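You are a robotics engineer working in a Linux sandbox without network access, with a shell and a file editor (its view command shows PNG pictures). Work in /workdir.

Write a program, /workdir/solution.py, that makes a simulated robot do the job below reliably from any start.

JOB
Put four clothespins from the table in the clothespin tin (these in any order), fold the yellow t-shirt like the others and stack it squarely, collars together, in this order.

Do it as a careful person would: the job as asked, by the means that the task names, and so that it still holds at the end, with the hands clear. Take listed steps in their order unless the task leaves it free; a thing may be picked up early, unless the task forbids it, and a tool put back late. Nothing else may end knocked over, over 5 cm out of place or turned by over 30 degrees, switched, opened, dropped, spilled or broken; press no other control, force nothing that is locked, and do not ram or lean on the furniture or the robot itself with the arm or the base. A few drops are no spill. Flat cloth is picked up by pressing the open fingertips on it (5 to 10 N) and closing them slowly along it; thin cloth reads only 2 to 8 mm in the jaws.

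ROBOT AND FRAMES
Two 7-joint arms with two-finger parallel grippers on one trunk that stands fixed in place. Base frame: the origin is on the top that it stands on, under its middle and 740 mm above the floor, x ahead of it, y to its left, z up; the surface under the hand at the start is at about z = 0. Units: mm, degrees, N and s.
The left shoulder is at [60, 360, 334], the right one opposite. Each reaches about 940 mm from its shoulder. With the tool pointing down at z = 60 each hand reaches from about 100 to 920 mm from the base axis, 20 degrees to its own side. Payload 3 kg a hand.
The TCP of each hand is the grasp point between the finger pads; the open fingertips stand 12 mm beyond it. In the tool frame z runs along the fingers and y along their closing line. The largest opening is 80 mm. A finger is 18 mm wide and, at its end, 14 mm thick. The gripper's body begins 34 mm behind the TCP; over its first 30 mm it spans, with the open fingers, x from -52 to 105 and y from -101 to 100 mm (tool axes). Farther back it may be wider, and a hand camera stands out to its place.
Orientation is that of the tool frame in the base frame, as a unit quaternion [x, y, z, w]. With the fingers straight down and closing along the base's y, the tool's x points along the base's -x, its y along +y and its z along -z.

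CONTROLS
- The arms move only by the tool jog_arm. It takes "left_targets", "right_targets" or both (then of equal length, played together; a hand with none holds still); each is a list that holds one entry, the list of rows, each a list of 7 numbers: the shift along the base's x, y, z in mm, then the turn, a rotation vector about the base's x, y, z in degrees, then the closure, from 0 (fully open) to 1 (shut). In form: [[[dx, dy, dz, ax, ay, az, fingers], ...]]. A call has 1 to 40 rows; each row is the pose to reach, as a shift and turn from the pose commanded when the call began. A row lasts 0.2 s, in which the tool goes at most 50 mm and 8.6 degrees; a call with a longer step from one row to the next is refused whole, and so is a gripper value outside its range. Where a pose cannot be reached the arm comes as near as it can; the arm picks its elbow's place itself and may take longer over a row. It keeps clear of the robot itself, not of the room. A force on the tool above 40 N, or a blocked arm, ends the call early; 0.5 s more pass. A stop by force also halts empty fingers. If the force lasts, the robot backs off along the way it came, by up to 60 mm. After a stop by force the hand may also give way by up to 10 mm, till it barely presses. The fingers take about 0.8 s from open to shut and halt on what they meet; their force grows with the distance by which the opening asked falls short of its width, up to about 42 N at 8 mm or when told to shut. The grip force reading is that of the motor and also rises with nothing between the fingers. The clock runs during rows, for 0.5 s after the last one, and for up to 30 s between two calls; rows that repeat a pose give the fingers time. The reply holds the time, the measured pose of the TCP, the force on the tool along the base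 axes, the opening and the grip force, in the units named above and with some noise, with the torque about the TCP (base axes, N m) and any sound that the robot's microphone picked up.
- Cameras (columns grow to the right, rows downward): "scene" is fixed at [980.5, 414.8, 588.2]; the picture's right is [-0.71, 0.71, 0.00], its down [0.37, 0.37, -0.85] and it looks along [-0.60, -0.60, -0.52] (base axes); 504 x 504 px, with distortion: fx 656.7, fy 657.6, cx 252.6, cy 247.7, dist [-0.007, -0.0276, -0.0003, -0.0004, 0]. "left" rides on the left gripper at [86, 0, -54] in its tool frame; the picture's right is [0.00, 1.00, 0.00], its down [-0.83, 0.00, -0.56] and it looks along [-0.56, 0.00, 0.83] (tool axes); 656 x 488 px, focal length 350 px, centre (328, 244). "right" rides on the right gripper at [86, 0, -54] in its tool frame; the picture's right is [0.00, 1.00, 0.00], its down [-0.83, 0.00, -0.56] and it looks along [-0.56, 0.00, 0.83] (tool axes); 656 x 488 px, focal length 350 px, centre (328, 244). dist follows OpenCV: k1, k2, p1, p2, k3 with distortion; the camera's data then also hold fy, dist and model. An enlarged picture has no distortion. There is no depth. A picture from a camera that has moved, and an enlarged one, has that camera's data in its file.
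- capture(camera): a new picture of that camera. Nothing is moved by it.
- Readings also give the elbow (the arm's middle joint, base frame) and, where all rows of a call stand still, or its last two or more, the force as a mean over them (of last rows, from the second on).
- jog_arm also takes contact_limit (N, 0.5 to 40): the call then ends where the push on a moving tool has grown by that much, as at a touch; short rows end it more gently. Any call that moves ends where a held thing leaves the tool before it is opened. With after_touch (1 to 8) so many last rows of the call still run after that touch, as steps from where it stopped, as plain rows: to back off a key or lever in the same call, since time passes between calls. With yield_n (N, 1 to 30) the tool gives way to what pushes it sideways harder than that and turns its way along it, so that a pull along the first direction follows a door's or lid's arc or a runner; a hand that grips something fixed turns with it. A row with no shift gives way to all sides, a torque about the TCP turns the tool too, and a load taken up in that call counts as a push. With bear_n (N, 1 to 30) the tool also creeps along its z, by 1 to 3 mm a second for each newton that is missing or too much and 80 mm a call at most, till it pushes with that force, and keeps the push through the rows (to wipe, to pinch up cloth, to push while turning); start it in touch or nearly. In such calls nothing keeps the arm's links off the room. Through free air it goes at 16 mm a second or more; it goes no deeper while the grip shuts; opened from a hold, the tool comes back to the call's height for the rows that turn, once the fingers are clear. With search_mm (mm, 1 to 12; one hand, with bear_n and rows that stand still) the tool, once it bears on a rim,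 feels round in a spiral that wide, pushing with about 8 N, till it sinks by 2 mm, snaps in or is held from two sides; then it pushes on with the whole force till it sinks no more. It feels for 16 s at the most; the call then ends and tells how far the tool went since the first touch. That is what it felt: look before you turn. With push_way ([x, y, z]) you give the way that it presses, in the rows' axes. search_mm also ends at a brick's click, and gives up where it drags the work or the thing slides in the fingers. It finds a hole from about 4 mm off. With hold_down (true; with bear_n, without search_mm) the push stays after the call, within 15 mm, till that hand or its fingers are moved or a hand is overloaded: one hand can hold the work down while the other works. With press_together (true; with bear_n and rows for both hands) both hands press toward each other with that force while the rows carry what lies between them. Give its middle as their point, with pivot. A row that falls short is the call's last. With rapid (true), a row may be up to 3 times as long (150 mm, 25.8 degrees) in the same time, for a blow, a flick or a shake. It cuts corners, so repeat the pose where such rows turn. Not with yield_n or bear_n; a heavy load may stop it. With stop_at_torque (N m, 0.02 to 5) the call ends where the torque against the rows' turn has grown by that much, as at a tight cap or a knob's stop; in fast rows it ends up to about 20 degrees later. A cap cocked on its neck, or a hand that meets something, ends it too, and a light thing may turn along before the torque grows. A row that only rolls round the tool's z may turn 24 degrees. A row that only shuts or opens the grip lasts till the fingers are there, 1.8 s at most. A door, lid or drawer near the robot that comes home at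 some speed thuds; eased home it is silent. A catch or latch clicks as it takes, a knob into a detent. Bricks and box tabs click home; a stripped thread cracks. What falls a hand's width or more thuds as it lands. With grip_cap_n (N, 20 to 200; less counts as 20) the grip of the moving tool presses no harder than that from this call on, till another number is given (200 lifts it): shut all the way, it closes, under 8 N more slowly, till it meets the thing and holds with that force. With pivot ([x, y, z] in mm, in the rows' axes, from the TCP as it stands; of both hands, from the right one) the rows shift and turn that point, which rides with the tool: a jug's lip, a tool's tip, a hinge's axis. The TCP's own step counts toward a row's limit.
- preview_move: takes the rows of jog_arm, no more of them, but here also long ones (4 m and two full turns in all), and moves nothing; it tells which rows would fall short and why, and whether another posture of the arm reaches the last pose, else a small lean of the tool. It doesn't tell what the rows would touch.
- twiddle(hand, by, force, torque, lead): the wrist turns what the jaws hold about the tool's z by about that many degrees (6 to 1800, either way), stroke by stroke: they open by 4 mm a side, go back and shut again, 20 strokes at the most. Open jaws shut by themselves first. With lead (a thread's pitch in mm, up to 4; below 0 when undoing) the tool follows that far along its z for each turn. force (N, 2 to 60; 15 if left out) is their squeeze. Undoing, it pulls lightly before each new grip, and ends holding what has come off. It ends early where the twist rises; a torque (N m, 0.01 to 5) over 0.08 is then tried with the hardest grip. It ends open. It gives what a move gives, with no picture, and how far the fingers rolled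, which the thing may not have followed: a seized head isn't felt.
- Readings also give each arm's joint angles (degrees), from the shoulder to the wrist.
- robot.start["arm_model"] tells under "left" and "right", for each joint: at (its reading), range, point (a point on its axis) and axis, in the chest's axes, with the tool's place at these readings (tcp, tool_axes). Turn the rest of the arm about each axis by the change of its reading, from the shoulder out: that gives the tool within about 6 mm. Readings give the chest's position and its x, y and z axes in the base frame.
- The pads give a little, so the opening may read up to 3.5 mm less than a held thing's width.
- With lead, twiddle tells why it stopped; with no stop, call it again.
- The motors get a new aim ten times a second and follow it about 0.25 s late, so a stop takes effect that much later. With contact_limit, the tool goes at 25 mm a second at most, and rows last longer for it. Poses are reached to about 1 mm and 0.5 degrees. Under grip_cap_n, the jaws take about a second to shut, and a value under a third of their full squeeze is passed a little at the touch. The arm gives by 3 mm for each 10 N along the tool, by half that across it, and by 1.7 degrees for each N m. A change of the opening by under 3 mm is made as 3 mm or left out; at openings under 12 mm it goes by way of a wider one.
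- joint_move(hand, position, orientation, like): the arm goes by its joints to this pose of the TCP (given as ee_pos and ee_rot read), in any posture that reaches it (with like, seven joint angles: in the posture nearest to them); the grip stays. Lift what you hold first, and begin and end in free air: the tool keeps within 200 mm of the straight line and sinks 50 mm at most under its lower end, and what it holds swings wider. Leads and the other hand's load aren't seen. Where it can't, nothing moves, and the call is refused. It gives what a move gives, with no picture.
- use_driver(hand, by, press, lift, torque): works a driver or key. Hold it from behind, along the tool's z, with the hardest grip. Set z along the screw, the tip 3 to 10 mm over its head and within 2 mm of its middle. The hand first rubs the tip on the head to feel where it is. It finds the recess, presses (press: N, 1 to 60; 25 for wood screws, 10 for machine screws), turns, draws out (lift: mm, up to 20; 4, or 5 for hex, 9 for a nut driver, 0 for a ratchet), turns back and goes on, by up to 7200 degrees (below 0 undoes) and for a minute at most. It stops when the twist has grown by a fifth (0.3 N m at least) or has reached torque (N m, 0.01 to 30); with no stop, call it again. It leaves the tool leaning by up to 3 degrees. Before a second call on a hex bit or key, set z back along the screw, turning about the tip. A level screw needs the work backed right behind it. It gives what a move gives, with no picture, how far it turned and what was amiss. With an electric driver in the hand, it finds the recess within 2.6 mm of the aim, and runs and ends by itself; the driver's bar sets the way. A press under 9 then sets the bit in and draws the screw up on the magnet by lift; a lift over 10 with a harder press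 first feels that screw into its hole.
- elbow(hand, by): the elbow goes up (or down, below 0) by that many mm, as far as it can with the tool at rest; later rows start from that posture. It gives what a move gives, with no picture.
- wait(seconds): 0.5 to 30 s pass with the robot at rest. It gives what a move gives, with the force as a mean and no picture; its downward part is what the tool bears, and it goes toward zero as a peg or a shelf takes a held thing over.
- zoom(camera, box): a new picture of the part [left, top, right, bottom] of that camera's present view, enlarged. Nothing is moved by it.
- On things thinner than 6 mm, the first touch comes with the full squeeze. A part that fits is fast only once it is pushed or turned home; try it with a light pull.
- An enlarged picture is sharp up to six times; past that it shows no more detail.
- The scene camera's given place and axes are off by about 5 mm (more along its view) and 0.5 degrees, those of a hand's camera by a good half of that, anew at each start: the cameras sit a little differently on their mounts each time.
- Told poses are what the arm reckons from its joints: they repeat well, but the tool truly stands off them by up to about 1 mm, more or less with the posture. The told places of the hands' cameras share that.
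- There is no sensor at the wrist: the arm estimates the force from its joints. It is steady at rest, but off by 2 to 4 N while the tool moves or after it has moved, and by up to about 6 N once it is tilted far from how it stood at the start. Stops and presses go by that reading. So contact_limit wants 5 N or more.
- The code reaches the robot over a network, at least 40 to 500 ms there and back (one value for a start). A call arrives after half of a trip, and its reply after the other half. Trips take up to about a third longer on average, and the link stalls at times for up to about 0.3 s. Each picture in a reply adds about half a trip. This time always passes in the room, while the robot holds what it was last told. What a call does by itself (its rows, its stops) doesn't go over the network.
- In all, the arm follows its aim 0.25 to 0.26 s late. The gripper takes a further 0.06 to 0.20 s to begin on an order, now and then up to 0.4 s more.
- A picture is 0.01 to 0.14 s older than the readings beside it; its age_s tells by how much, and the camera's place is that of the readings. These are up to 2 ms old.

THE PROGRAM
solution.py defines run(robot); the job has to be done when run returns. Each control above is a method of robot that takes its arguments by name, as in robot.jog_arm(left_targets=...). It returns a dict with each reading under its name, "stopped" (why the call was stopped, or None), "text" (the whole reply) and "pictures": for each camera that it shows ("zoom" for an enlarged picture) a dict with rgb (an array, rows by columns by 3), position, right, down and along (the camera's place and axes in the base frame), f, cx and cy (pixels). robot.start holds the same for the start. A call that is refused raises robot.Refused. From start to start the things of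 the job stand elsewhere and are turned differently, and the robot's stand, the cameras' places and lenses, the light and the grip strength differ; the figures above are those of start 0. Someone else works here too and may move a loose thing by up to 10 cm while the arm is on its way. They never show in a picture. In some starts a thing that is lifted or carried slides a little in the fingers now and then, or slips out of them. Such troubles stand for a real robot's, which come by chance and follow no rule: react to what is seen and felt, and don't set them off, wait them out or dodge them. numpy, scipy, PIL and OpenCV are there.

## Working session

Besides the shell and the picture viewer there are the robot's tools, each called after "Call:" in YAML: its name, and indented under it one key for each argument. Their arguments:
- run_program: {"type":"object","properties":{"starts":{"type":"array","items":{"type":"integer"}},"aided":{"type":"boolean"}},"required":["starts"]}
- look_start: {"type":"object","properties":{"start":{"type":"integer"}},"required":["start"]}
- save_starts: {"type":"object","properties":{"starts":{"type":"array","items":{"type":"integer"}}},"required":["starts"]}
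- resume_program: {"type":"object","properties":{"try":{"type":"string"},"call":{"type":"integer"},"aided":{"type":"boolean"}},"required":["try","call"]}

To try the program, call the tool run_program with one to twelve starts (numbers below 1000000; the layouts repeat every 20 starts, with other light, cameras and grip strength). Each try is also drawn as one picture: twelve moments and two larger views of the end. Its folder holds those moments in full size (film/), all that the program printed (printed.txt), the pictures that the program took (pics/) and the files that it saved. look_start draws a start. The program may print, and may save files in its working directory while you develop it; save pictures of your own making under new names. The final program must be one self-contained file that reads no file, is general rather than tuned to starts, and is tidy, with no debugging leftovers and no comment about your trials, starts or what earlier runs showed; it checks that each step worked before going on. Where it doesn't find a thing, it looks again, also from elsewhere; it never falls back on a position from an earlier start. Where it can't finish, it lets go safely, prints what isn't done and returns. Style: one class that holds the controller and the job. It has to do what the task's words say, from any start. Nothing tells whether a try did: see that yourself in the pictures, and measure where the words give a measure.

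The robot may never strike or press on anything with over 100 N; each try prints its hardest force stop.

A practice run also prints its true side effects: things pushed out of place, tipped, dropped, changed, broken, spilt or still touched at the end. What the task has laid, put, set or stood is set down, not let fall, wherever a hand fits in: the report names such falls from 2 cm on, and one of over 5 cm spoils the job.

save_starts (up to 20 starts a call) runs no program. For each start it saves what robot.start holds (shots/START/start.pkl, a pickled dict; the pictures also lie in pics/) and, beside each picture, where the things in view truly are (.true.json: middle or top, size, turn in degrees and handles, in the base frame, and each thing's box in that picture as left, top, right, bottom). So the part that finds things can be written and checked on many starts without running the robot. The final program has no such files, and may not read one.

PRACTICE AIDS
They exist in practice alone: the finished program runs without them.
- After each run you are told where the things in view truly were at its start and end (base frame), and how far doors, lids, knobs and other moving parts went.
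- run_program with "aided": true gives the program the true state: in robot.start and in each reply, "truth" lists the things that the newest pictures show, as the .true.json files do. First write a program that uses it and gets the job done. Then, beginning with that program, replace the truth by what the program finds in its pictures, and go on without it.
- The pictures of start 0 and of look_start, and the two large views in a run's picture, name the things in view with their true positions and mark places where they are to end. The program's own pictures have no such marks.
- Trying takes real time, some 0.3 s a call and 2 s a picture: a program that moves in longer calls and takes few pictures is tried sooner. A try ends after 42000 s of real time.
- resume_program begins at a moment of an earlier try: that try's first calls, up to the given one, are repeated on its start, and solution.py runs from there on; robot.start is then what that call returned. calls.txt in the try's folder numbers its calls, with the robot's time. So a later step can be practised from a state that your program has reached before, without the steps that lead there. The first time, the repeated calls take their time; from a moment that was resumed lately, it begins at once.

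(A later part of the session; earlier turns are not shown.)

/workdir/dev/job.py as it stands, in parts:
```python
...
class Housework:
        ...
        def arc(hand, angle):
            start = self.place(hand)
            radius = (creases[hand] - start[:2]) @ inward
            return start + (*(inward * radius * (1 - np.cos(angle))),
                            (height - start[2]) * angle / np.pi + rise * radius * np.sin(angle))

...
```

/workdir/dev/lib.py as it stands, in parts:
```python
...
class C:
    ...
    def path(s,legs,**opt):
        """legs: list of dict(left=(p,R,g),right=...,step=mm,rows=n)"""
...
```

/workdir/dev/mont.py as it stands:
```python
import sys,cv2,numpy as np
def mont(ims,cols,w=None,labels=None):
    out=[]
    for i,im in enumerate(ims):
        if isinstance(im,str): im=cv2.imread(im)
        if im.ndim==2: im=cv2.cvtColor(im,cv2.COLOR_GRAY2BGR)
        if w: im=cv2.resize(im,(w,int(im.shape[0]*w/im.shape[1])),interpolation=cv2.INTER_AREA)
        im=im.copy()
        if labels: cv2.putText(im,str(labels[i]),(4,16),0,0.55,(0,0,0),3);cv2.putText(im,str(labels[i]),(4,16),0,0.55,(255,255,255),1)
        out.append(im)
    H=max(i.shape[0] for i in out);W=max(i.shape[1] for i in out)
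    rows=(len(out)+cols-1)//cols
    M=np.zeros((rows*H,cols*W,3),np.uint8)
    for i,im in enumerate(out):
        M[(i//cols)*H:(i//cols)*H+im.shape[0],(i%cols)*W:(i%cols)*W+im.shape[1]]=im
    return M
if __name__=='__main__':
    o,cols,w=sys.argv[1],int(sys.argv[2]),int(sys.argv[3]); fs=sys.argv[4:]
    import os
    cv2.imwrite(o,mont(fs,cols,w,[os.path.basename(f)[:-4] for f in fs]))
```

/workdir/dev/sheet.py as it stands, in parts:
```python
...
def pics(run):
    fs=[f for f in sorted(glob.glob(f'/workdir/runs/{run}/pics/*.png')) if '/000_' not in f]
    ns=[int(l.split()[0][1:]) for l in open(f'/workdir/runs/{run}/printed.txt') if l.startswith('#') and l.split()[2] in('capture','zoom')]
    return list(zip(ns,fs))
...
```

```bash
cd /workdir; cat > dev/sheet2.py <<'EOF'
"""python3 dev/sheet2.py COLS RUNPREFIX 'regex of the line after the capture' : pictures followed by matching lines"""
import sys,glob,re,cv2;sys.path.insert(0,'/workdir/dev')
from mont import mont; from sheet import pics
out=[]
for d in sorted(glob.glob(f'/workdir/runs/{sys.argv[2]}*')):
    run=d.split('/')[-1]; P=dict(pics(run)); L=open(d+'/printed.txt').read().split('\n'); last=None; prev=None
    for l in L:
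        if l.startswith('#') and ' capture ' in l: prev,last=last,int(l.split()[0][1:])
        elif last and re.search(sys.argv[3],l):
            if (f'{run[9:]}#{last}') not in [n for n,_ in out]: out.append((f'{run[9:]}#{last}',cv2.imread(P[last])[:340,150:510]))
c=int(sys.argv[1]); cv2.imwrite('/tmp/a.png',mont([p for n,p in out],c,1920//c,[n for n,p in out]))
EOF
rm -f /tmp/a.png; python3 - <<'EOF'
import sys,glob,re,cv2;sys.path.insert(0,'/workdir/dev')
from mont import mont; from sheet import pics
out=[]
for d in sorted(glob.glob('/workdir/runs/013*')):
    run=d.split('/')[-1]; P=dict(pics(run)); L=open(d+'/printed.txt').read().split('\n'); caps=[];k=0
    for l in L:
        if l.startswith('#') and ' capture ' in l: caps.append(int(l.split()[0][1:]))
        if l.startswith('REACH'):
            k+=1
            if k%2==0:
                ns=sorted(P); i=ns.index(caps[-1])
                for n in ns[i:i+2]: out.append((f'{run[9:]}#{n}',cv2.imread(P[n])[:340,170:470]))
cv2.imwrite('/tmp/a.png',mont([p for n,p in out],6,320,[n for n,p in out]))
EOF
for k in 82 83 88 93 96; do awk '/^REACH/{k++; if(k%2==0) c=9} c>0 && /^#/ && /(bear_n|fold_over)/{print FILENAME, $0} /^#/{c--}' runs/013_start$k/printed.txt | sed -E 's/j\[[^]]*\]//g; s/runs.013_start//; s/.printed.txt//; s/jog_arm real[0-9]+//; s/stops so far.*//' | cut -c1-190; done
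```

```text
82 #195 pinch  t=550.6 11r {'bear_n': 8} L[632.  84.  16.] w3.2 F[ 2. -1.  6.]  R[641. -62.  17.] w2.6 F[2. 1. 7.]   
82 #196 fold_over  t=555.9 22r  L[230.  70.  30.] w2.9 F[-1.  0.  1.]  R[231. -76.  29.] w2.3 F[-1.  1.  1.]   
83 #130 pinch  t=297.5 11r {'bear_n': 8} L[675.  55.  16.] w3.5 F[2. 0. 7.]  R[657. -90.  17.] w3.2 F[ 3. -0.  9.]   
83 #131 fold_over  t=298.8 23r  L[657.  56.  85.] w3.2 F[ 1.  0. -1.]  R[638. -90.  81.] w0.0 F[ 1.  3. -0.]  stopped in row 4 (right hand): the held thing left the tool; the commanded pose 
83 #196 pinch  t=496.2 11r {'bear_n': 8} L[666.  76.  16.] w3.0 F[1. 2. 9.]  R[660. -68.  17.] w3.0 F[4. 1. 7.]   
83 #197 fold_over  t=501.5 23r  L[248.  83.  30.] w2.5 F[-0.  0.  1.]  R[248. -62.  29.] w2.5 F[2. 2. 0.]   
83 #259 pinch  t=690.9 11r {'bear_n': 8} L[663.  86.  16.] w4.1 F[2. 0. 8.]  R[662. -58.  16.] w0.0 F[4. 2. 8.]   
83 #262 pinch  t=698.3 11r {'bear_n': 8} L[657.  86.  16.] w2.3 F[ 3. -1.  8.]  R[656. -59.  17.] w1.8 F[2. 1. 7.]   
83 #263 fold_over  t=699.5 21r  L[628.  86.  97.] w2.1 F[-0. -1. -1.]  R[626. -59.  96.] w0.7 F[ 2.  1. -2.]  stopped in row 3 (right hand): the held thing left the tool; the commanded pose 
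83 #324 pinch  t=880.9 11r {'bear_n': 8} L[665.  77.  16.] w5.3 F[2. 1. 8.]  R[663. -69.  17.] w0.0 F[3. 0. 8.]   
83 #327 pinch  t=888.3 11r {'bear_n': 8} L[659.  77.  16.] w3.5 F[ 2. -1.  7.]  R[658. -68.  17.] w2.8 F[4. 0. 6.]   
83 #328 fold_over  t=893.1 21r  L[253.  78.  29.] w1.8 F[ 1. -0. -0.]  R[254. -69.  29.] w2.3 F[2. 0. 1.]   
88 #236 pinch  t=653.4 11r {'bear_n': 8} L[645. 102.  16.] w3.1 F[ 2. -1.  7.]  R[641. -42.  16.] w4.8 F[ 4. -3. 10.]   
88 #237 fold_over  t=659.2 23r  L[216.  88.  29.] w2.7 F[ 1. -1.  2.]  R[229. -57.  27.] w3.4 F[-0. -2. -1.]   
93 #115 pinch  t=300.2 11r {'bear_n': 8} L[658.  72.  17.] w2.3 F[ 2. -1.  7.]  R[673. -73.  16.] w2.6 F[ 3. -0.  8.]   
93 #116 fold_over  t=305.6 23r  L[250.  58.  30.] w2.3 F[-1. -1.  0.]  R[245. -88.  29.] w2.6 F[ 0. -1.  0.]   
93 #226 pinch  t=684.3 11r {'bear_n': 8} L[651.  82.  16.] w3.5 F[ 3. -2.  8.]  R[663. -63.  16.] w3.5 F[ 2. -1.  8.]   
93 #227 fold_over  t=689.7 23r  L[248.  68.  30.] w3.2 F[ 0. -1.  1.]  R[247. -77.  30.] w3.2 F[ 0. -0.  0.]   
93 #300 pinch  t=914.5 11r {'bear_n': 8} L[671.  91.  17.] w4.1 F[1. 1. 8.]  R[662. -55.  16.] w2.9 F[3. 0. 7.]   
93 #301 fold_over  t=920.2 24r  L[239.  76.  29.] w3.2 F[ 0. -0.  1.]  R[258. -69.  29.] w2.6 F[1. 1. 1.]   
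96 #111 pinch  t=282.3 11r {'bear_n': 8} L[659.  96.  17.] w3.2 F[ 4. -0.  7.]  R[671. -50.  17.] w2.0 F[3. 0. 7.]   
96 #112 fold_over  t=287.6 23r  L[248.  82.  29.] w2.3 F[2. 1. 0.]  R[247. -64.  29.] w2.0 F[ 1. -0.  2.]   
```

View /tmp/a.png

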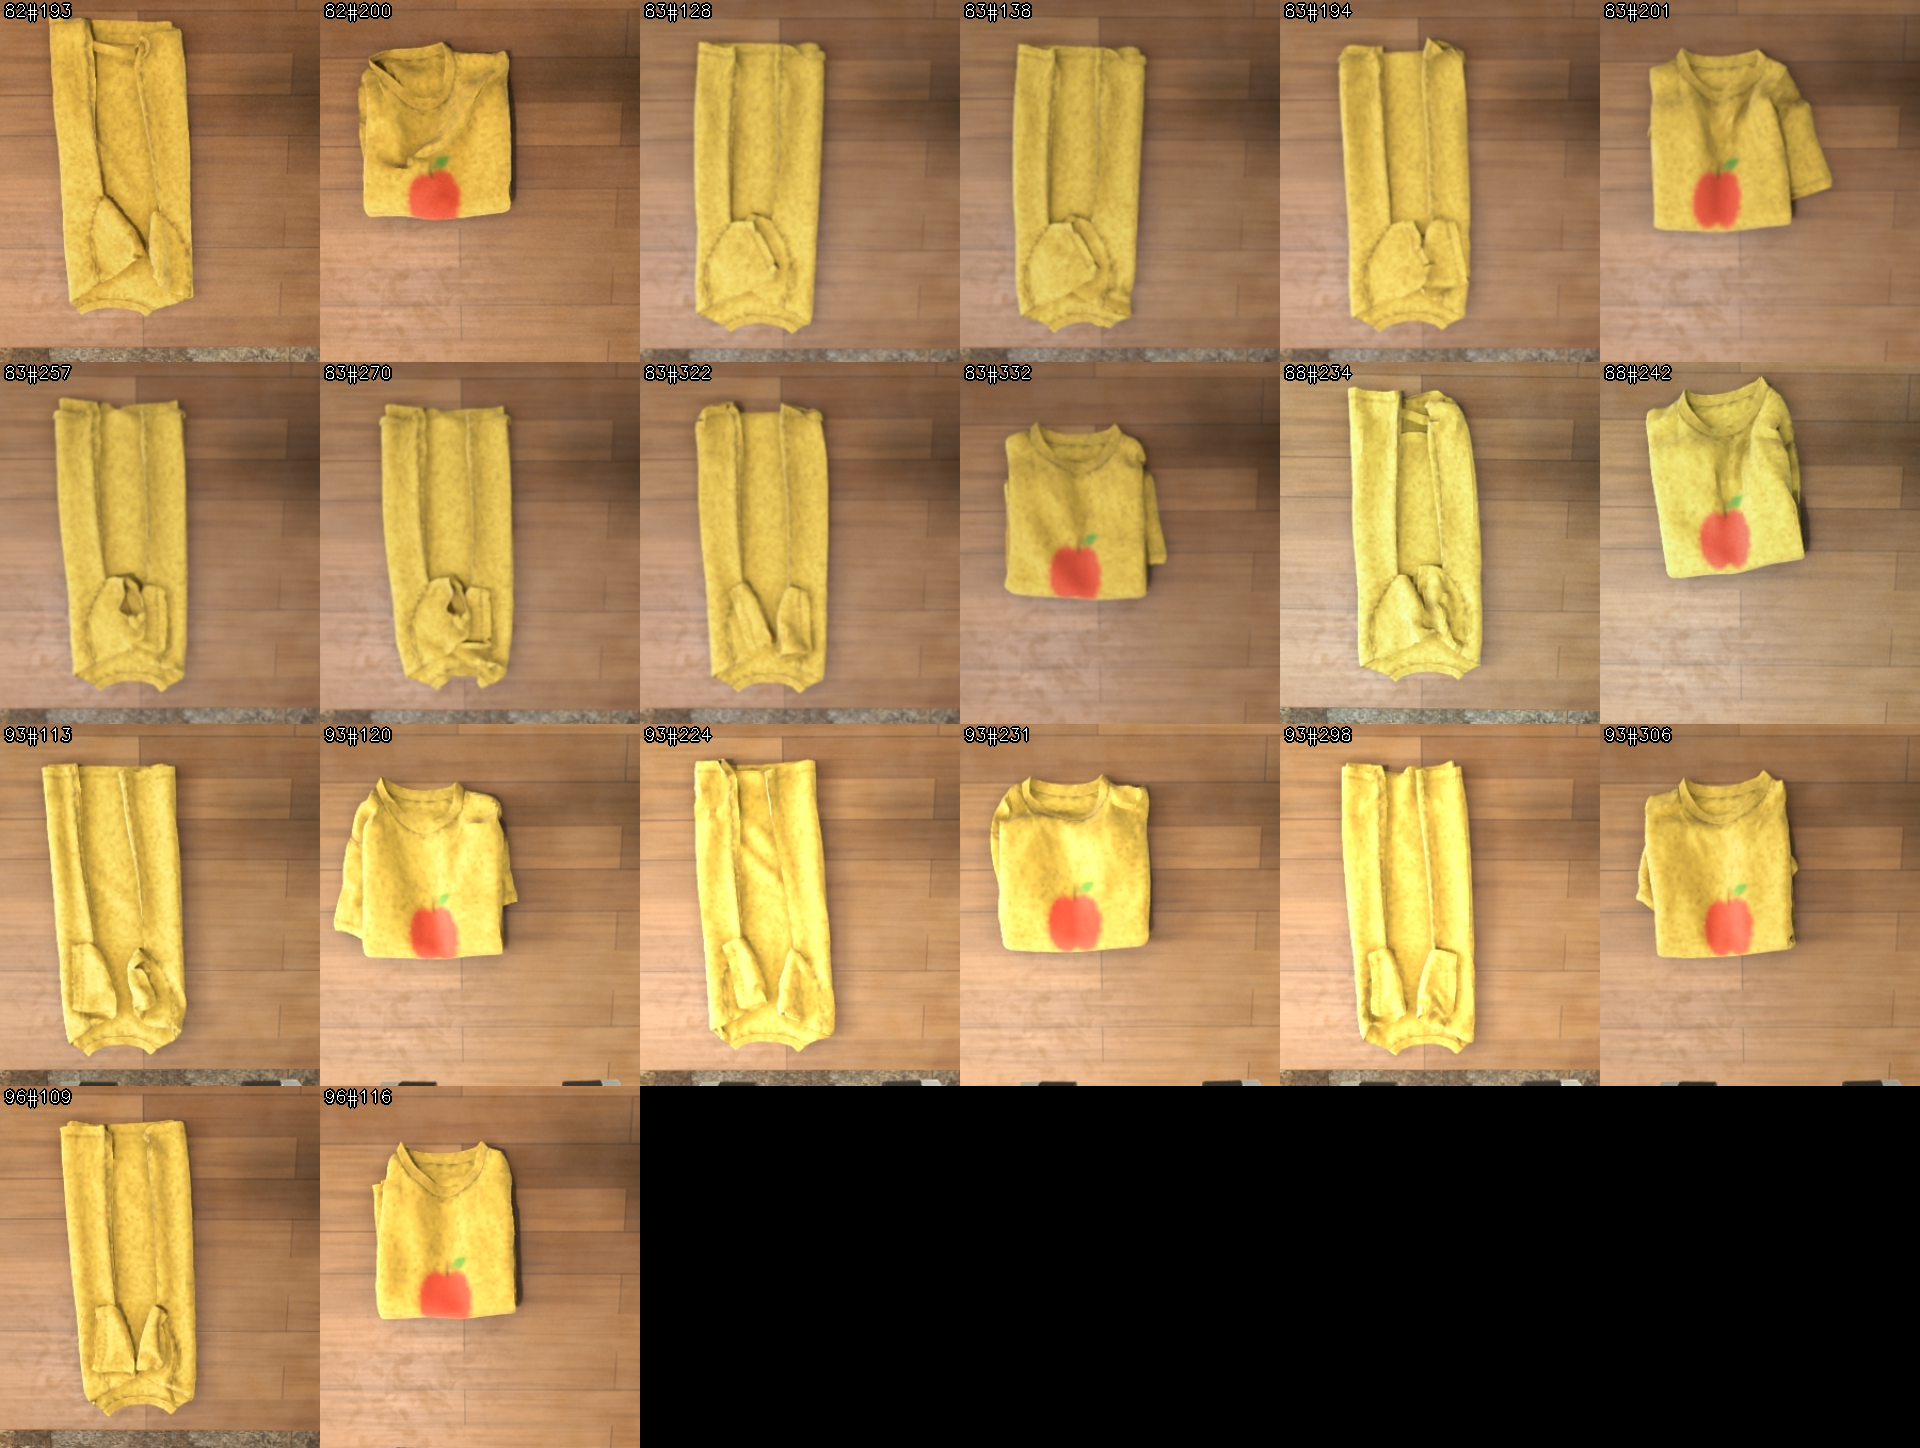

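```bash
cd /workdir
sed -E 's/ j\[[^]]*\]//g; s/jog_arm real[0-9]+//; s/stops so far.*//' runs/013_start85/printed.txt | grep -v capture | sed -n 1,50p | cut -c1-150; grep -h -B2 "passed its limit" runs/013_start{82,83,88,93}/printed.txt | grep "^#" | sed -E 's/jog_arm real[0-9]+//; s/\(the readings.*//; s/stops so far.*//' | cut -c1-290
```

```text
#1 survey_pins  t=2.2 8r  L[480. 380. 269.] w79.9 F[1. 1. 0.] R[ 567. -150.  416.] w79.9 F[ 0.  1. -2.]  
#3 take_pin  t=6.7 12r  R[ 508. -146.  106.] w30.0 F[-0.  0. -0.]  
#5 take_pin  t=7.8 2r  R[ 509. -146.   34.] w30.0 F[-1.  0.  0.]  
#6 take_pin  t=9.0 1r {'contact_limit': 12} R[ 508. -146.   18.] w30.0 F[ 0. -0.  1.]  
#7 take_pin  t=9.9 1r {'grip_cap_n': 200} R[ 508. -146.   18.] w15.4 F[-0. -0.  0.]  
#8 hover_at_tin  t=11.8 6r  R[ 385. -229.  124.] w15.4 F[1. 2. 0.]  
#10 hover_at_tin  t=13.3 2r  R[ 386. -220.   76.] w15.4 F[-1.  2.  1.]  
#11 put_pin  t=15.6 1r {'contact_limit': 12} R[ 387. -219.   35.] w15.4 F[-1.  0.  0.]  
#12 put_pin  t=16.9 3r  R[ 386. -220.  101.] w22.3 F[-1. -0. -1.]  
#13 take_pin  t=20.7 16r  R[ 650. -225.  104.] w28.3 F[-0. -1.  0.]  
#15 survey_pins  t=23.0 8r  L[480. 380. 270.] w79.9 F[ 0.  1. -0.] R[ 566. -149.  416.] w28.3 F[ 1.  0. -2.]  
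#17 take_pin  t=26.0 8r  R[ 660. -166.  105.] w28.3 F[-0.  0.  1.]  
#19 take_pin  t=27.1 2r  R[ 657. -165.   34.] w28.3 F[-1.  1.  0.]  
#20 take_pin  t=28.3 1r {'contact_limit': 12} R[ 657. -166.   17.] w28.3 F[-1.  0.  1.]  
#21 take_pin  t=29.5 1r {'grip_cap_n': 200} R[ 657. -166.   17.] w0.0 F[-1.  0.  1.]  
#22 take_pin  t=30.8 3r  R[ 656. -167.   90.] w30.0 F[-0.  1. -1.]  
#23 survey_pins  t=33.0 8r  L[481. 380. 270.] w79.9 F[ 0.  0. -0.] R[ 567. -149.  417.] w30.0 F[ 0.  1. -1.]  
#25 take_pin  t=36.1 8r  R[ 654. -122.  105.] w30.0 F[-1.  0.  2.]  
#27 take_pin  t=37.2 2r  R[ 652. -123.   33.] w30.0 F[0. 1. 1.]  
#28 take_pin  t=38.4 1r {'contact_limit': 12} R[ 652. -123.   19.] w30.0 F[-1. -0.  0.]  
#29 take_pin  t=39.5 1r {'grip_cap_n': 200} R[ 652. -123.   19.] w15.6 F[-1. -0.  0.]  
#30 hover_at_tin  t=40.9 15r  R[ 595. -146.   97.] w0.0 F[1. 0. 1.] stopped in row 5 (right hand): the held thing left the tool; the commanded pose is
Clothespins: a move fell short: stopped in row 5 (right hand): the held thing left the tool; the commanded pose is now the measured one
#31 let_go  t=41.9 2r  R[ 595. -145.   90.] w0.0 F[0. 0. 1.]  
#32 let_go  t=45.3 2r {'contact_limit': 12} R[ 594. -146.   28.] w0.0 F[-0. -0. -1.] stopped in row 2 (right hand): the force on the tool changed by a
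#33 let_go  t=46.7 2r  R[ 594. -146.   31.] w24.0 F[-0. -0.  0.]  
#34 let_go  t=47.9 3r  L[481. 380. 270.] w79.9 F[ 0.  0. -0.] R[ 594. -146.  130.] w24.0 F[-1.  1. -0.]  
#35 withdraw  t=49.9 7r  R[ 479. -380.  270.] w24.0 F[-0. -0.  0.]  
#36 survey_pins  t=52.8 8r  L[480. 380. 270.] w79.9 F[ 1.  1. -1.] R[ 568. -151.  416.] w24.0 F[-1.  2. -1.]  
#38 take_pin  t=56.8 7r  R[ 628. -125.  105.] w30.0 F[ 0. -1. -1.]  
#40 take_pin  t=57.9 2r  R[ 627. -127.   34.] w30.0 F[-1.  1.  0.]  
#41 take_pin  t=59.1 1r {'contact_limit': 12} R[ 625. -126.   18.] w30.0 F[0. 0. 0.]  
#42 take_pin  t=60.2 1r {'grip_cap_n': 200} R[ 625. -126.   17.] w15.4 F[-1. -0. -0.]  
#43 hover_at_tin  t=63.4 13r  R[ 372. -231.  124.] w15.4 F[ 1. -1. -1.]  
#45 hover_at_tin  t=64.8 2r  R[ 374. -223.   76.] w15.4 F[ 0.  0. -0.]  
#46 put_pin  t=66.9 1r {'contact_limit': 12} R[ 374. -223.   36.] w15.4 F[-0.  0.  0.]  
#47 put_pin  t=68.1 3r  R[ 373. -223.  101.] w22.3 F[-0. -0. -1.]  
#48 take_pin  t=71.5 14r  R[ 588. -186.  104.] w28.3 F[-1.  0.  0.]  
#50 take_pin  t=72.5 2r  R[ 584. -188.   34.] w28.3 F[-0. -1.  1.]  
#51 take_pin  t=73.8 1r {'contact_limit': 12} R[ 585. -187.   28.] w28.6 F[-1.  1.  1.] stopped in row 1 (right hand): the force on the tool changed b
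#52 take_pin  t=74.6 1r  R[ 584. -187.   32.] w28.3 F[-1. -0.  0.]  
#53 take_pin  t=75.8 1r {'contact_limit': 12} R[ 585. -187.   28.] w28.6 F[-0.  0.  2.] stopped in row 1 (right hand): the force on the tool changed b
#54 take_pin  t=76.6 1r  R[ 585. -187.   31.] w28.3 F[ 0.  1. -0.]  
#55 take_pin  t=77.8 3r  R[ 585. -187.   90.] w28.3 F[-0. -0.  0.]  
#56 survey_pins  t=79.9 8r  L[480. 380. 270.] w79.9 F[ 0.  1. -1.] R[ 566. -150.  417.] w28.3 F[ 0.  0. -1.]  
#58 take_pin  t=83.1 8r  R[ 651. -224.  105.] w28.3 F[-1.  1. -0.]  
#60 survey_pins  t=85.4 8r  L[480. 380. 270.] w79.9 F[ 0.  1. -1.] R[ 566. -150.  415.] w28.3 F[ 0.  0. -1.]  
#62 take_pin  t=88.5 7r  R[ 588. -185.  105.] w28.3 F[0. 0. 1.]  
#64 take_pin  t=89.6 2r  R[ 585. -187.   34.] w28.3 F[-0. -1.  0.]  
#65 take_pin  t=91.0 1r {'contact_limit': 12} R[ 585. -186.   28.] w28.6 F[-0. -0.  0.] stopped in row 1 (right hand): the force on the tool changed b
#162 pinch  t=440.9 18r  L[337. 148.  20.] w35.7 F[ 0. -1.  0.] j[ 19.  18.  13. 155. -45.  18. -14.] R[ 336. -137.   19.] w36.8 F[-2.  1. -1.] j[ 23.  19.  11. 155. -42.  16. -15.]  
#163 pinch  t=447.0 8r {'bear_n': 8} L[338. 149.  15.] w4.1 F[-1.  0. 10.] j[ 19.  19.  12. 155. -47.  17. -13.] R[ 337. -137.   16.] w3.2 F[-1.  2.  8.] j[ 23.  19.  10. 154. -43.  16. -15.] stopped in row 8 (right hand): the force on the tool passed its limit at 51 N 
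#236 pinch  t=619.5 18r  L[355. 132.  20.] w34.3 F[ 1. -0.  0.] j[ 21.  20.  11. 153. -42.  14. -21.] R[ 333. -145.   20.] w35.9 F[ 2.  1. -1.] j[ 18.  18.  14. 155. -44.  18. -10.]  
#237 pinch  t=627.3 8r {'bear_n': 8} L[356. 132.  16.] w3.5 F[1. 0. 2.] j[ 22.  21.  10. 152. -44.  13. -20.] R[ 334. -147.   17.] w4.6 F[2. 0. 1.] j[ 19.  19.  13. 155. -46.  17.  -8.] stopped in row 8 (right hand): the force on the tool passed its limit at 53 N 
#3 take_pin  t=6.8 12r  R[ 517. -226.  104.] w29.9 F[ 0. -2. -1.] j[  3.  13.  13. 142.  -6.  26. -67.]  
#4 take_pin capture real5 
#5 take_pin  t=8.2 2r  R[ 519. -227.   62.] w30.3 F[-0. -2.  0.] j[  4.  20.  11. 140. -10.  21. -65.] stopped in row 2 (right hand): the force on the tool passed its limit at 65 N 
#133 pinch  t=346.5 18r  L[329. 162.  20.] w36.4 F[ 0. -0. -1.] j[  6.  19.  22. 156. -56.  19.  -8.] R[ 325. -104.   21.] w34.3 F[-2. -2. -3.] j[ 25.  19.  13. 153. -39.  16. -13.]  
#134 pinch  t=354.4 8r {'bear_n': 8} L[329. 163.  15.] w3.7 F[-1.  0. 10.] j[  7.  20.  21. 156. -58.  19.  -6.] R[ 325. -105.   15.] w4.1 F[ 0. -1.  3.] j[ 26.  21.  12. 153. -41.  14. -12.]  
#135 hang  t=355.0 10r  L[329. 163.  16.] w3.7 F[ 1. -0.  4.] j[  7.  20.  21. 156. -58.  19.  -6.] R[ 326. -105.   16.] w4.1 F[-0. -0. -1.] j[ 26.  20.  12. 153. -41.  14. -12.] stopped in row 1 (right hand): the force on the tool passed its limit at 51 N 
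#144 pinch  t=372.8 18r  L[323. 160.  19.] w37.1 F[-1. -0. -1.] j[ 17.  17.  13. 158. -51.  16. -11.] R[ 318. -110.   20.] w35.4 F[ 0. -4. -2.] j[  5.  22.  31. 152. -55.  23.  -1.]  
#145 pinch  t=374.4 8r {'bear_n': 8} L[325. 162.  15.] w28.9 F[-0. -1.  2.] j[ 18.  18.  11. 157. -54.  15.  -8.] R[ 319. -111.   16.] w28.9 F[ 0. -3. -1.] j[  6.  23.  29. 152. -58.  22.   1.] stopped in row 4 (right hand): the force on the tool passed its limit at 63 N 
#155 pinch  t=397.8 18r  L[321. 162.  20.] w37.1 F[ 1. -0. -0.] j[ 10.  18.  20. 158. -54.  18.  -9.] R[ 314. -111.   20.] w37.1 F[-0. -0. -1.] j[  1.  24.  35. 152. -58.  24.   1.]  
#156 pinch  t=399.8 8r {'bear_n': 8} L[322. 163.  15.] w24.1 F[-2. -0.  3.] j[ 11.  19.  18. 157. -58.  18.  -6.] R[ 316. -111.   15.] w23.8 F[ 0. -4.  7.] j[  2.  24.  33. 152. -60.  23.   4.] stopped in row 5 (right hand): the force on the tool passed its limit at 62 N 
#277 pinch  t=844.0 19r  L[361. 145.  20.] w34.2 F[ 1. -0. -1.] j[ 19.  20.  10. 153. -43.  14. -24.] R[ 331. -134.   20.] w36.8 F[ 1. -1. -1.] j[ 19.  19.  15. 154. -44.  18.  -8.]  
#278 pinch  t=852.5 8r {'bear_n': 8} L[361. 146.  16.] w4.1 F[0. 0. 5.] j[ 20.  20.   9. 153. -45.  14. -24.] R[ 332. -134.   16.] w3.5 F[ 0. -1.  3.] j[ 19.  20.  14. 154. -45.  17.  -7.] stopped in row 8 (right hand): the force on the tool passed its limit at 49 N 
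```

```bash
cd /workdir; rm -f /tmp/a.png; python3 - <<'EOF'
import sys,cv2;sys.path.insert(0,'/workdir/dev')
from mont import mont; from sheet import pics
out=[(f'85#{n}',cv2.imread(f)[:400,80:580]) for n,f in pics('013_start85')][:18]+[(f'88#{n}',cv2.imread(f)[:400,80:580]) for n,f in pics('013_start88')][:6]
cv2.imwrite('/tmp/a.png',mont([p for n,p in out],6,320,[n for n,p in out]))
EOF
```

```text
(no output)
```

View /tmp/a.png

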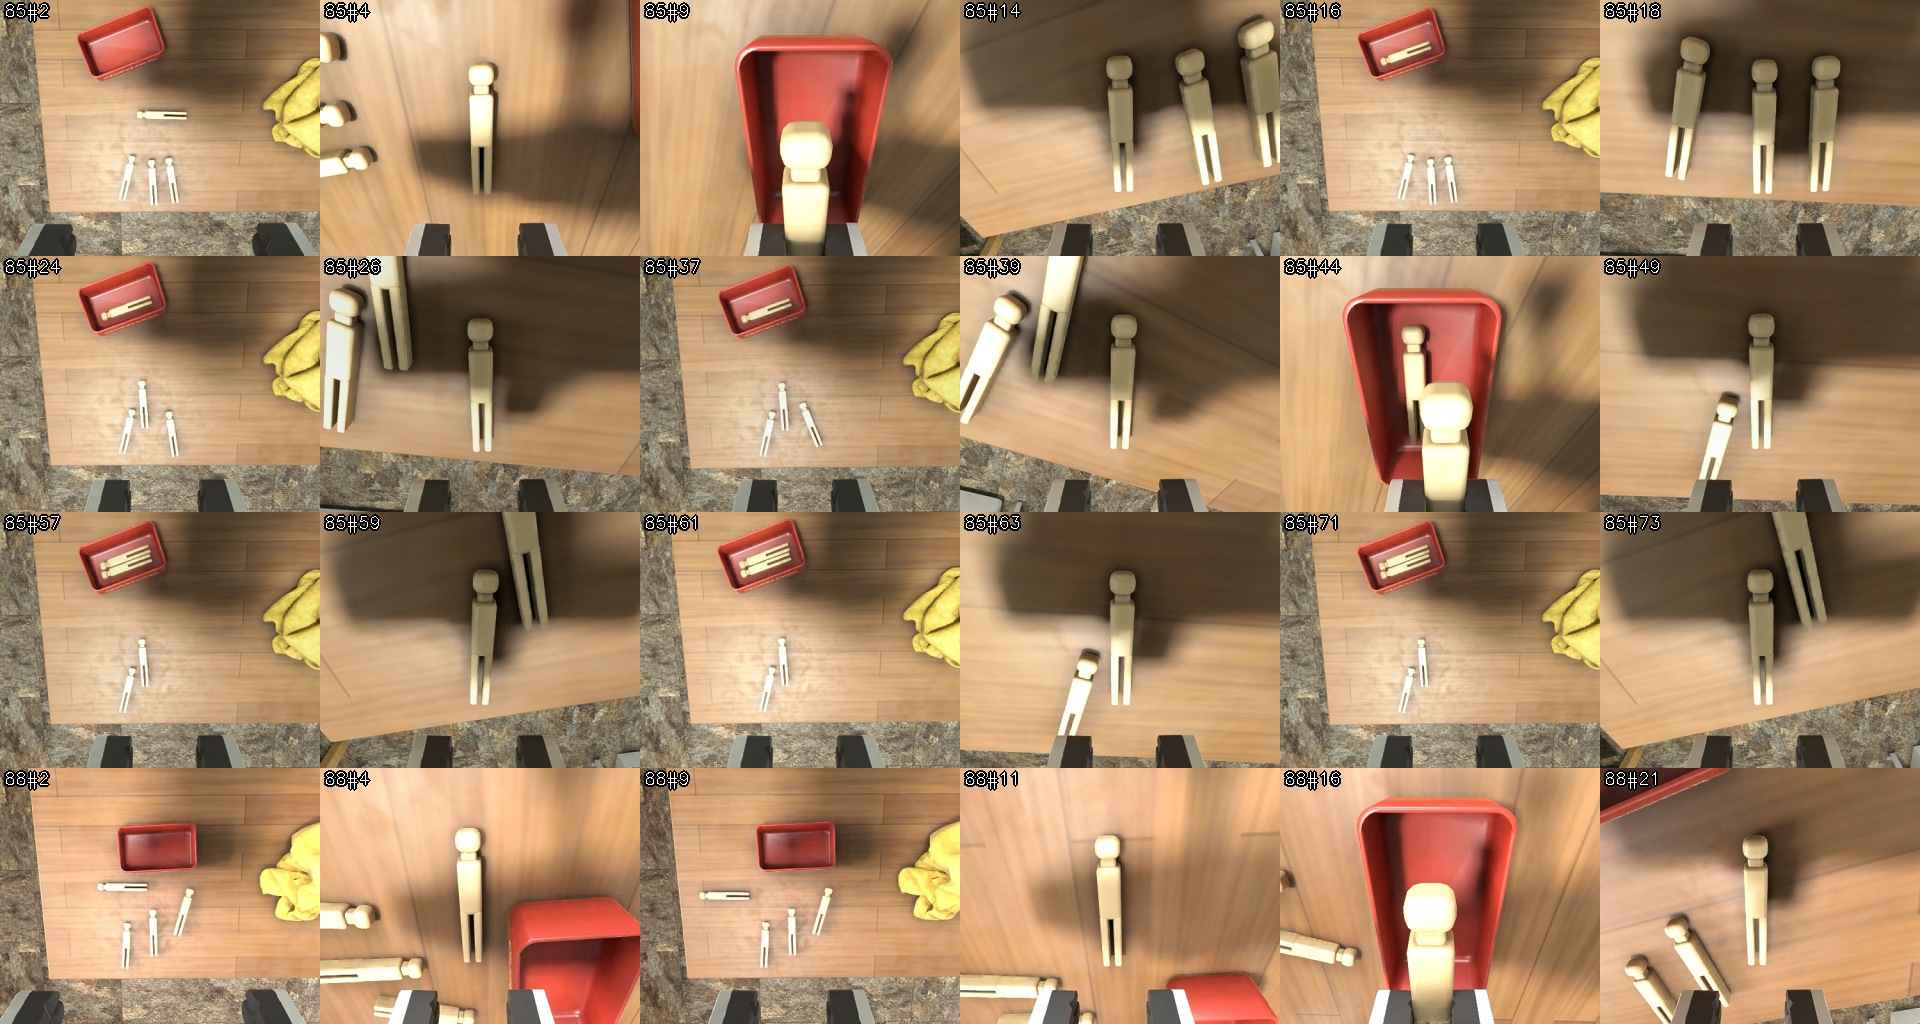

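```bash
cd /workdir; python3 - <<'EOF'
import re,glob
for f in sorted(glob.glob('runs/013*/printed.txt')):
    pt=0
    for l in open(f):
        m=re.search(r' t=([\d.]+)',l)
        if not m: continue
        t=float(m[1])
        if 'bear_n' in l:
            hs=re.findall(r'([LR])\[([^]]*)\] w([\d.]+) F\[([^]]*)\] j\[([^]]*)\]',l)
            if len(hs)==2 or t-pt>3.5: print(f[14:16],l.split()[0],'%.1f'%(t-pt),' | '.join('%s %s w%s Fz%s j4 %s j6 %s'%(h,' '.join(p.replace('.','').split()),w,F.split()[-1],j.split()[3],j.split()[5]) for h,p,w,F,j in hs),'STOP' if 'passed its' in l else '')
        pt=t
EOF
```

```text
82 #67 3.9 L 452 254 17 w4.1 Fz6. j4 152. j6 6. 
82 #71 8.1 R 573 -83 17 w3.2 Fz8. j4 117. j6 27. 
82 #76 8.5 L 568 145 15 w3.8 Fz8. j4 123. j6 23. 
82 #92 8.3 L 671 231 15 w5.2 Fz10. j4 107. j6 32. | R 470 -21 18 w5.2 Fz9. j4 135. j6 1. 
82 #107 8.0 R 506 -123 15 w3.8 Fz8. j4 133. j6 17. 
82 #121 8.0 L 678 241 15 w6.4 Fz8. j4 102. j6 47. | R 488 -20 18 w8.7 Fz8. j4 131. j6 5. 
82 #133 7.5 L 624 231 17 w7.0 Fz8. j4 118. j6 26. 
82 #137 4.1 R 632 -151 15 w3.8 Fz8. j4 111. j6 30. 
82 #142 7.9 L 540 176 14 w3.8 Fz8. j4 130. j6 20. 
82 #152 8.7 L 676 241 15 w4.9 Fz7. j4 106. j6 32. | R 416 -78 16 w4.1 Fz8. j4 146. j6 -7. 
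82 #163 6.1 L 338 149 15 w4.1 Fz10. j4 155. j6 17. | R 337 -137 16 w3.2 Fz8. j4 154. j6 16. STOP
82 #172 3.9 L 620 26 14 w5.2 Fz7. j4 99. j6 42. | R 344 64 16 w4.6 Fz6. j4 129. j6 27. 
82 #181 2.8 L 602 159 16 w4.1 Fz8. j4 119. j6 24. | R 285 143 17 w3.2 Fz8. j4 123. j6 26. 
82 #188 2.6 L 295 -131 14 w3.2 Fz7. j4 125. j6 23. | R 578 -184 17 w3.8 Fz11. j4 125. j6 22. 
82 #195 3.0 L 632 84 16 w3.2 Fz6. j4 105. j6 32. | R 641 -62 17 w2.6 Fz7. j4 101. j6 34. 
82 #216 2.9 L 411 72 21 w6.1 Fz8. j4 143. j6 13. | R 408 -72 25 w7.5 Fz7. j4 144. j6 12. 
82 #261 7.5 L 296 82 16 w6.4 Fz8. j4 155. j6 7. 
82 #265 8.3 R 520 -93 16 w4.6 Fz8. j4 128. j6 20. 
82 #270 8.1 L 546 159 14 w4.1 Fz8. j4 127. j6 25. 
82 #280 7.5 L 406 15 16 w2.0 Fz8. j4 141. j6 -4. | R 674 -237 17 w4.3 Fz8. j4 108. j6 30. 
82 #289 8.3 L 317 87 16 w3.8 Fz6. j4 162. j6 -18. | R 476 -146 15 w3.2 Fz17. j4 140. j6 14. 
82 #298 8.5 L 646 -8 15 w3.2 Fz8. j4 89. j6 40. | R 344 66 16 w4.9 Fz8. j4 130. j6 24. 
82 #306 7.9 L 660 102 14 w3.8 Fz8. j4 100. j6 36. | R 591 -164 15 w4.9 Fz9. j4 121. j6 23. 
83 #74 7.9 L 481 279 20 w3.0 Fz8. j4 147. j6 10. 
83 #78 7.4 R 632 53 16 w3.7 Fz6. j4 85. j6 42. 
83 #83 7.2 L 556 125 16 w3.7 Fz8. j4 123. j6 25. 
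83 #88 3.7 R 540 -160 15 w3.7 Fz8. j4 130. j6 19. 
83 #98 7.7 L 412 103 16 w3.7 Fz8. j4 152. j6 -10. | R 691 -234 15 w4.1 Fz7. j4 104. j6 32. 
83 #107 3.6 L 338 154 15 w3.7 Fz17. j4 155. j6 17. | R 371 -116 15 w3.5 Fz9. j4 151. j6 10. 
83 #116 2.1 L 600 209 14 w2.8 Fz8. j4 122. j6 23. | R 302 149 15 w2.8 Fz10. j4 120. j6 27. 
83 #123 2.5 L 288 -132 14 w3.0 Fz8. j4 125. j6 23. | R 601 -196 15 w5.1 Fz8. j4 122. j6 22. 
83 #130 2.7 L 675 55 16 w3.5 Fz7. j4 91. j6 41. | R 657 -90 17 w3.2 Fz9. j4 100. j6 34. 
83 #145 7.6 R 575 -47 16 w3.7 Fz8. j4 113. j6 27. 
83 #155 7.7 R 569 -152 15 w4.4 Fz8. j4 124. j6 22. 
83 #165 7.4 L 406 93 16 w3.9 Fz4. j4 152. j6 -10. | R 683 -228 15 w5.1 Fz7. j4 105. j6 32. 
83 #174 3.3 L 333 154 16 w3.7 Fz8. j4 155. j6 18. | R 364 -123 16 w2.8 Fz20. j4 151. j6 13. 
83 #182 2.6 L 616 176 16 w2.8 Fz10. j4 117. j6 25. | R 304 140 15 w3.0 Fz9. j4 121. j6 27. 
83 #189 2.7 L 299 -131 14 w3.2 Fz8. j4 124. j6 23. | R 592 -209 15 w3.5 Fz9. j4 124. j6 22. 
83 #196 2.9 L 666 76 16 w3.0 Fz9. j4 95. j6 39. | R 660 -68 17 w3.0 Fz7. j4 97. j6 36. 
83 #208 7.7 L 378 137 14 w3.9 Fz8. j4 152. j6 7. 
83 #227 7.6 L 694 235 14 w4.4 Fz8. j4 101. j6 35. | R 441 -88 16 w3.9 Fz5. j4 146. j6 -6. 
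83 #237 7.8 L 356 132 16 w3.5 Fz2. j4 152. j6 13. | R 334 -147 17 w4.6 Fz1. j4 155. j6 17. STOP
83 #245 2.1 L 619 186 16 w4.8 Fz9. j4 117. j6 25. | R 298 143 15 w3.0 Fz8. j4 122. j6 26. 
83 #252 2.1 L 302 -133 14 w3.5 Fz7. j4 123. j6 24. | R 590 -203 14 w3.5 Fz7. j4 124. j6 21. 
83 #259 2.7 L 663 86 16 w4.1 Fz8. j4 97. j6 38. | R 662 -58 16 w0.0 Fz8. j4 95. j6 37. 
83 #262 3.3 L 657 86 16 w2.3 Fz8. j4 99. j6 37. | R 656 -59 17 w1.8 Fz7. j4 97. j6 36. 
83 #273 7.4 L 525 84 16 w2.5 Fz10. j4 124. j6 29. 
83 #282 7.7 L 535 167 15 w4.4 Fz8. j4 128. j6 27. 
83 #292 7.6 L 680 223 15 w5.1 Fz7. j4 104. j6 34. | R 458 -118 16 w3.9 Fz9. j4 147. j6 -5. 
83 #302 3.4 L 363 137 15 w3.9 Fz10. j4 152. j6 12. | R 333 -138 16 w3.7 Fz8. j4 154. j6 18. 
83 #310 2.6 L 619 182 16 w2.5 Fz8. j4 117. j6 26. | R 300 138 15 w3.0 Fz7. j4 122. j6 26. 
83 #317 2.7 L 299 -139 14 w3.0 Fz6. j4 122. j6 25. | R 613 -178 16 w4.6 Fz10. j4 118. j6 25. 
83 #324 2.7 L 665 77 16 w5.3 Fz8. j4 96. j6 38. | R 663 -69 17 w0.0 Fz8. j4 96. j6 36. 
83 #327 3.3 L 659 77 16 w3.5 Fz7. j4 98. j6 37. | R 658 -68 17 w2.8 Fz6. j4 98. j6 36. 
83 #348 5.5 L 643 95 16 w5.3 Fz10. j4 102. j6 37. 
88 #66 7.8 L 491 248 16 w4.8 Fz7. j4 145. j6 11. 
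88 #70 3.8 R 587 -62 17 w4.8 Fz8. j4 112. j6 28. 
88 #75 7.9 L 590 122 15 w3.7 Fz8. j4 117. j6 28. 
88 #80 3.8 R 566 -174 15 w4.8 Fz5. j4 126. j6 21. 
88 #90 7.6 L 512 28 15 w4.8 Fz9. j4 129. j6 5. | R 676 -231 17 w6.1 Fz8. j4 107. j6 30. 
88 #104 7.9 R 565 -167 18 w6.5 Fz8. j4 126. j6 22. 
88 #109 8.0 L 582 145 15 w4.8 Fz8. j4 120. j6 27. 
88 #114 3.6 R 580 -162 16 w5.1 Fz7. j4 122. j6 25. 
88 #125 7.8 L 506 -14 15 w4.1 Fz8. j4 125. j6 7. | R 669 -246 18 w6.5 Fz8. j4 110. j6 29. 
88 #134 7.9 L 329 163 15 w3.7 Fz10. j4 156. j6 19. | R 325 -105 15 w4.1 Fz3. j4 153. j6 14. 
88 #145 1.6 L 325 162 15 w28.9 Fz2. j4 157. j6 15. | R 319 -111 16 w28.9 Fz-1. j4 152. j6 22. STOP
88 #156 2.0 L 322 163 15 w24.1 Fz3. j4 157. j6 18. | R 316 -111 15 w23.8 Fz7. j4 152. j6 23. STOP
88 #174 7.8 R 586 -139 16 w3.4 Fz8. j4 120. j6 24. 
88 #184 7.3 R 638 -137 15 w4.1 Fz8. j4 109. j6 30. 
88 #194 7.8 L 426 120 16 w4.4 Fz8. j4 151. j6 -8. | R 682 -225 14 w4.8 Fz9. j4 105. j6 32. 
88 #203 8.1 L 340 150 16 w4.4 Fz4. j4 155. j6 17. | R 345 -130 15 w4.1 Fz3. j4 152. j6 18. 
88 #212 4.0 L 615 6 15 w4.8 Fz8. j4 97. j6 42. | R 344 66 15 w4.1 Fz20. j4 134. j6 13. 
88 #222 2.8 L 551 200 16 w4.1 Fz8. j4 131. j6 18. | R 288 144 16 w3.7 Fz8. j4 123. j6 25. 
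88 #229 2.3 L 298 -130 14 w3.1 Fz7. j4 125. j6 23. | R 602 -144 16 w5.1 Fz8. j4 118. j6 25. 
88 #236 2.8 L 645 102 16 w3.1 Fz7. j4 104. j6 34. | R 641 -42 16 w4.8 Fz10. j4 99. j6 34. 
88 #258 2.8 L 387 94 22 w8.2 Fz7. j4 149. j6 10. | R 410 -49 20 w7.8 Fz8. j4 141. j6 13. 
93 #59 8.7 L 472 250 17 w4.1 Fz10. j4 148. j6 8. 
93 #63 7.9 R 568 -51 15 w8.1 Fz8. j4 114. j6 28. 
93 #68 3.7 L 566 127 15 w2.9 Fz8. j4 122. j6 24. 
93 #73 7.7 R 607 -158 14 w4.3 Fz8. j4 116. j6 28. 
93 #84 9.7 L 442 43 16 w3.8 Fz8. j4 141. j6 -2. | R 678 -254 14 w4.9 Fz8. j4 107. j6 30. 
93 #93 8.7 L 347 162 16 w4.1 Fz3. j4 154. j6 20. | R 314 -113 15 w4.3 Fz6. j4 154. j6 18. 
93 #101 2.4 L 598 179 15 w4.1 Fz8. j4 120. j6 24. | R 286 138 14 w3.8 Fz8. j4 124. j6 24. 
93 #108 2.8 L 295 -139 15 w2.9 Fz7. j4 123. j6 25. | R 620 -178 16 w2.9 Fz9. j4 116. j6 26. 
93 #115 2.9 L 658 72 17 w2.3 Fz7. j4 97. j6 37. | R 673 -73 16 w2.6 Fz8. j4 95. j6 36. 
93 #131 4.7 R 578 -44 16 w5.2 Fz8. j4 112. j6 28. 
93 #151 12.9 L 685 227 14 w4.6 Fz8. j4 104. j6 34. | R 511 -33 16 w4.3 Fz8. j4 130. j6 5. 
93 #164 8.5 L 460 228 18 w4.6 Fz8. j4 145. j6 16. 
93 #168 8.3 R 575 -58 14 w3.8 Fz8. j4 114. j6 28. 
93 #183 12.5 L 518 39 16 w4.6 Fz9. j4 129. j6 5. | R 681 -230 14 w5.2 Fz8. j4 106. j6 31. 
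93 #192 8.4 L 386 232 16 w3.5 Fz10. j4 164. j6 -22. | R 630 149 14 w8.1 Fz8. j4 62. j6 54. 
93 #203 9.1 L 620 41 14 w4.3 Fz9. j4 102. j6 34. | R 353 78 16 w4.1 Fz8. j4 126. j6 33. 
93 #212 2.4 L 610 154 16 w3.8 Fz10. j4 117. j6 26. | R 291 138 14 w3.2 Fz8. j4 123. j6 26. 
93 #219 2.3 L 302 -142 15 w3.2 Fz8. j4 122. j6 25. | R 608 -178 16 w3.8 Fz6. j4 119. j6 24. 
93 #226 3.4 L 651 82 16 w3.5 Fz8. j4 100. j6 36. | R 663 -63 16 w3.5 Fz8. j4 96. j6 36. 
93 #250 4.3 L 273 79 19 w4.3 Fz7. j4 159. j6 2. 
93 #254 8.5 R 594 -116 14 w4.1 Fz8. j4 117. j6 25. 
93 #259 9.1 L 559 182 17 w4.9 Fz8. j4 128. j6 21. 
93 #268 9.3 L 661 247 16 w6.4 Fz8. j4 107. j6 41. | R 435 -75 16 w4.1 Fz19. j4 146. j6 -5. 
93 #278 8.5 L 361 146 16 w4.1 Fz5. j4 153. j6 14. | R 332 -134 16 w3.5 Fz3. j4 154. j6 17. STOP
93 #286 2.4 L 615 188 17 w4.3 Fz10. j4 118. j6 25. | R 290 144 14 w2.9 Fz8. j4 122. j6 26. 
93 #293 2.6 L 300 -137 14 w2.9 Fz7. j4 123. j6 25. | R 625 -149 16 w4.1 Fz7. j4 113. j6 27. 
93 #300 2.9 L 671 91 17 w4.1 Fz8. j4 96. j6 39. | R 662 -55 16 w2.9 Fz7. j4 95. j6 36. 
93 #313 7.4 L 405 82 21 w4.6 Fz8. j4 145. j6 11. 
96 #59 7.4 L 486 254 16 w4.8 Fz8. j4 146. j6 10. 
96 #68 7.6 L 519 183 16 w4.3 Fz7. j4 135. j6 17. 
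96 #77 4.8 L 683 240 15 w3.2 Fz8. j4 102. j6 45. | R 422 -109 16 w3.1 Fz7. j4 151. j6 -9. 
96 #88 12.5 L 344 125 16 w4.0 Fz6. j4 153. j6 14. | R 321 -144 16 w3.5 Fz5. j4 156. j6 16. 
96 #97 2.3 L 609 182 16 w4.5 Fz8. j4 119. j6 25. | R 280 140 16 w2.6 Fz9. j4 124. j6 24. 
96 #104 2.7 L 290 -136 15 w4.2 Fz10. j4 124. j6 24. | R 622 -162 17 w3.6 Fz7. j4 115. j6 26. 
96 #111 3.3 L 659 96 17 w3.2 Fz7. j4 99. j6 37. | R 671 -50 17 w2.0 Fz7. j4 92. j6 38. 
96 #130 2.8 L 426 84 22 w8.1 Fz9. j4 141. j6 16. | R 431 -61 23 w7.2 Fz6. j4 140. j6 14. 
```

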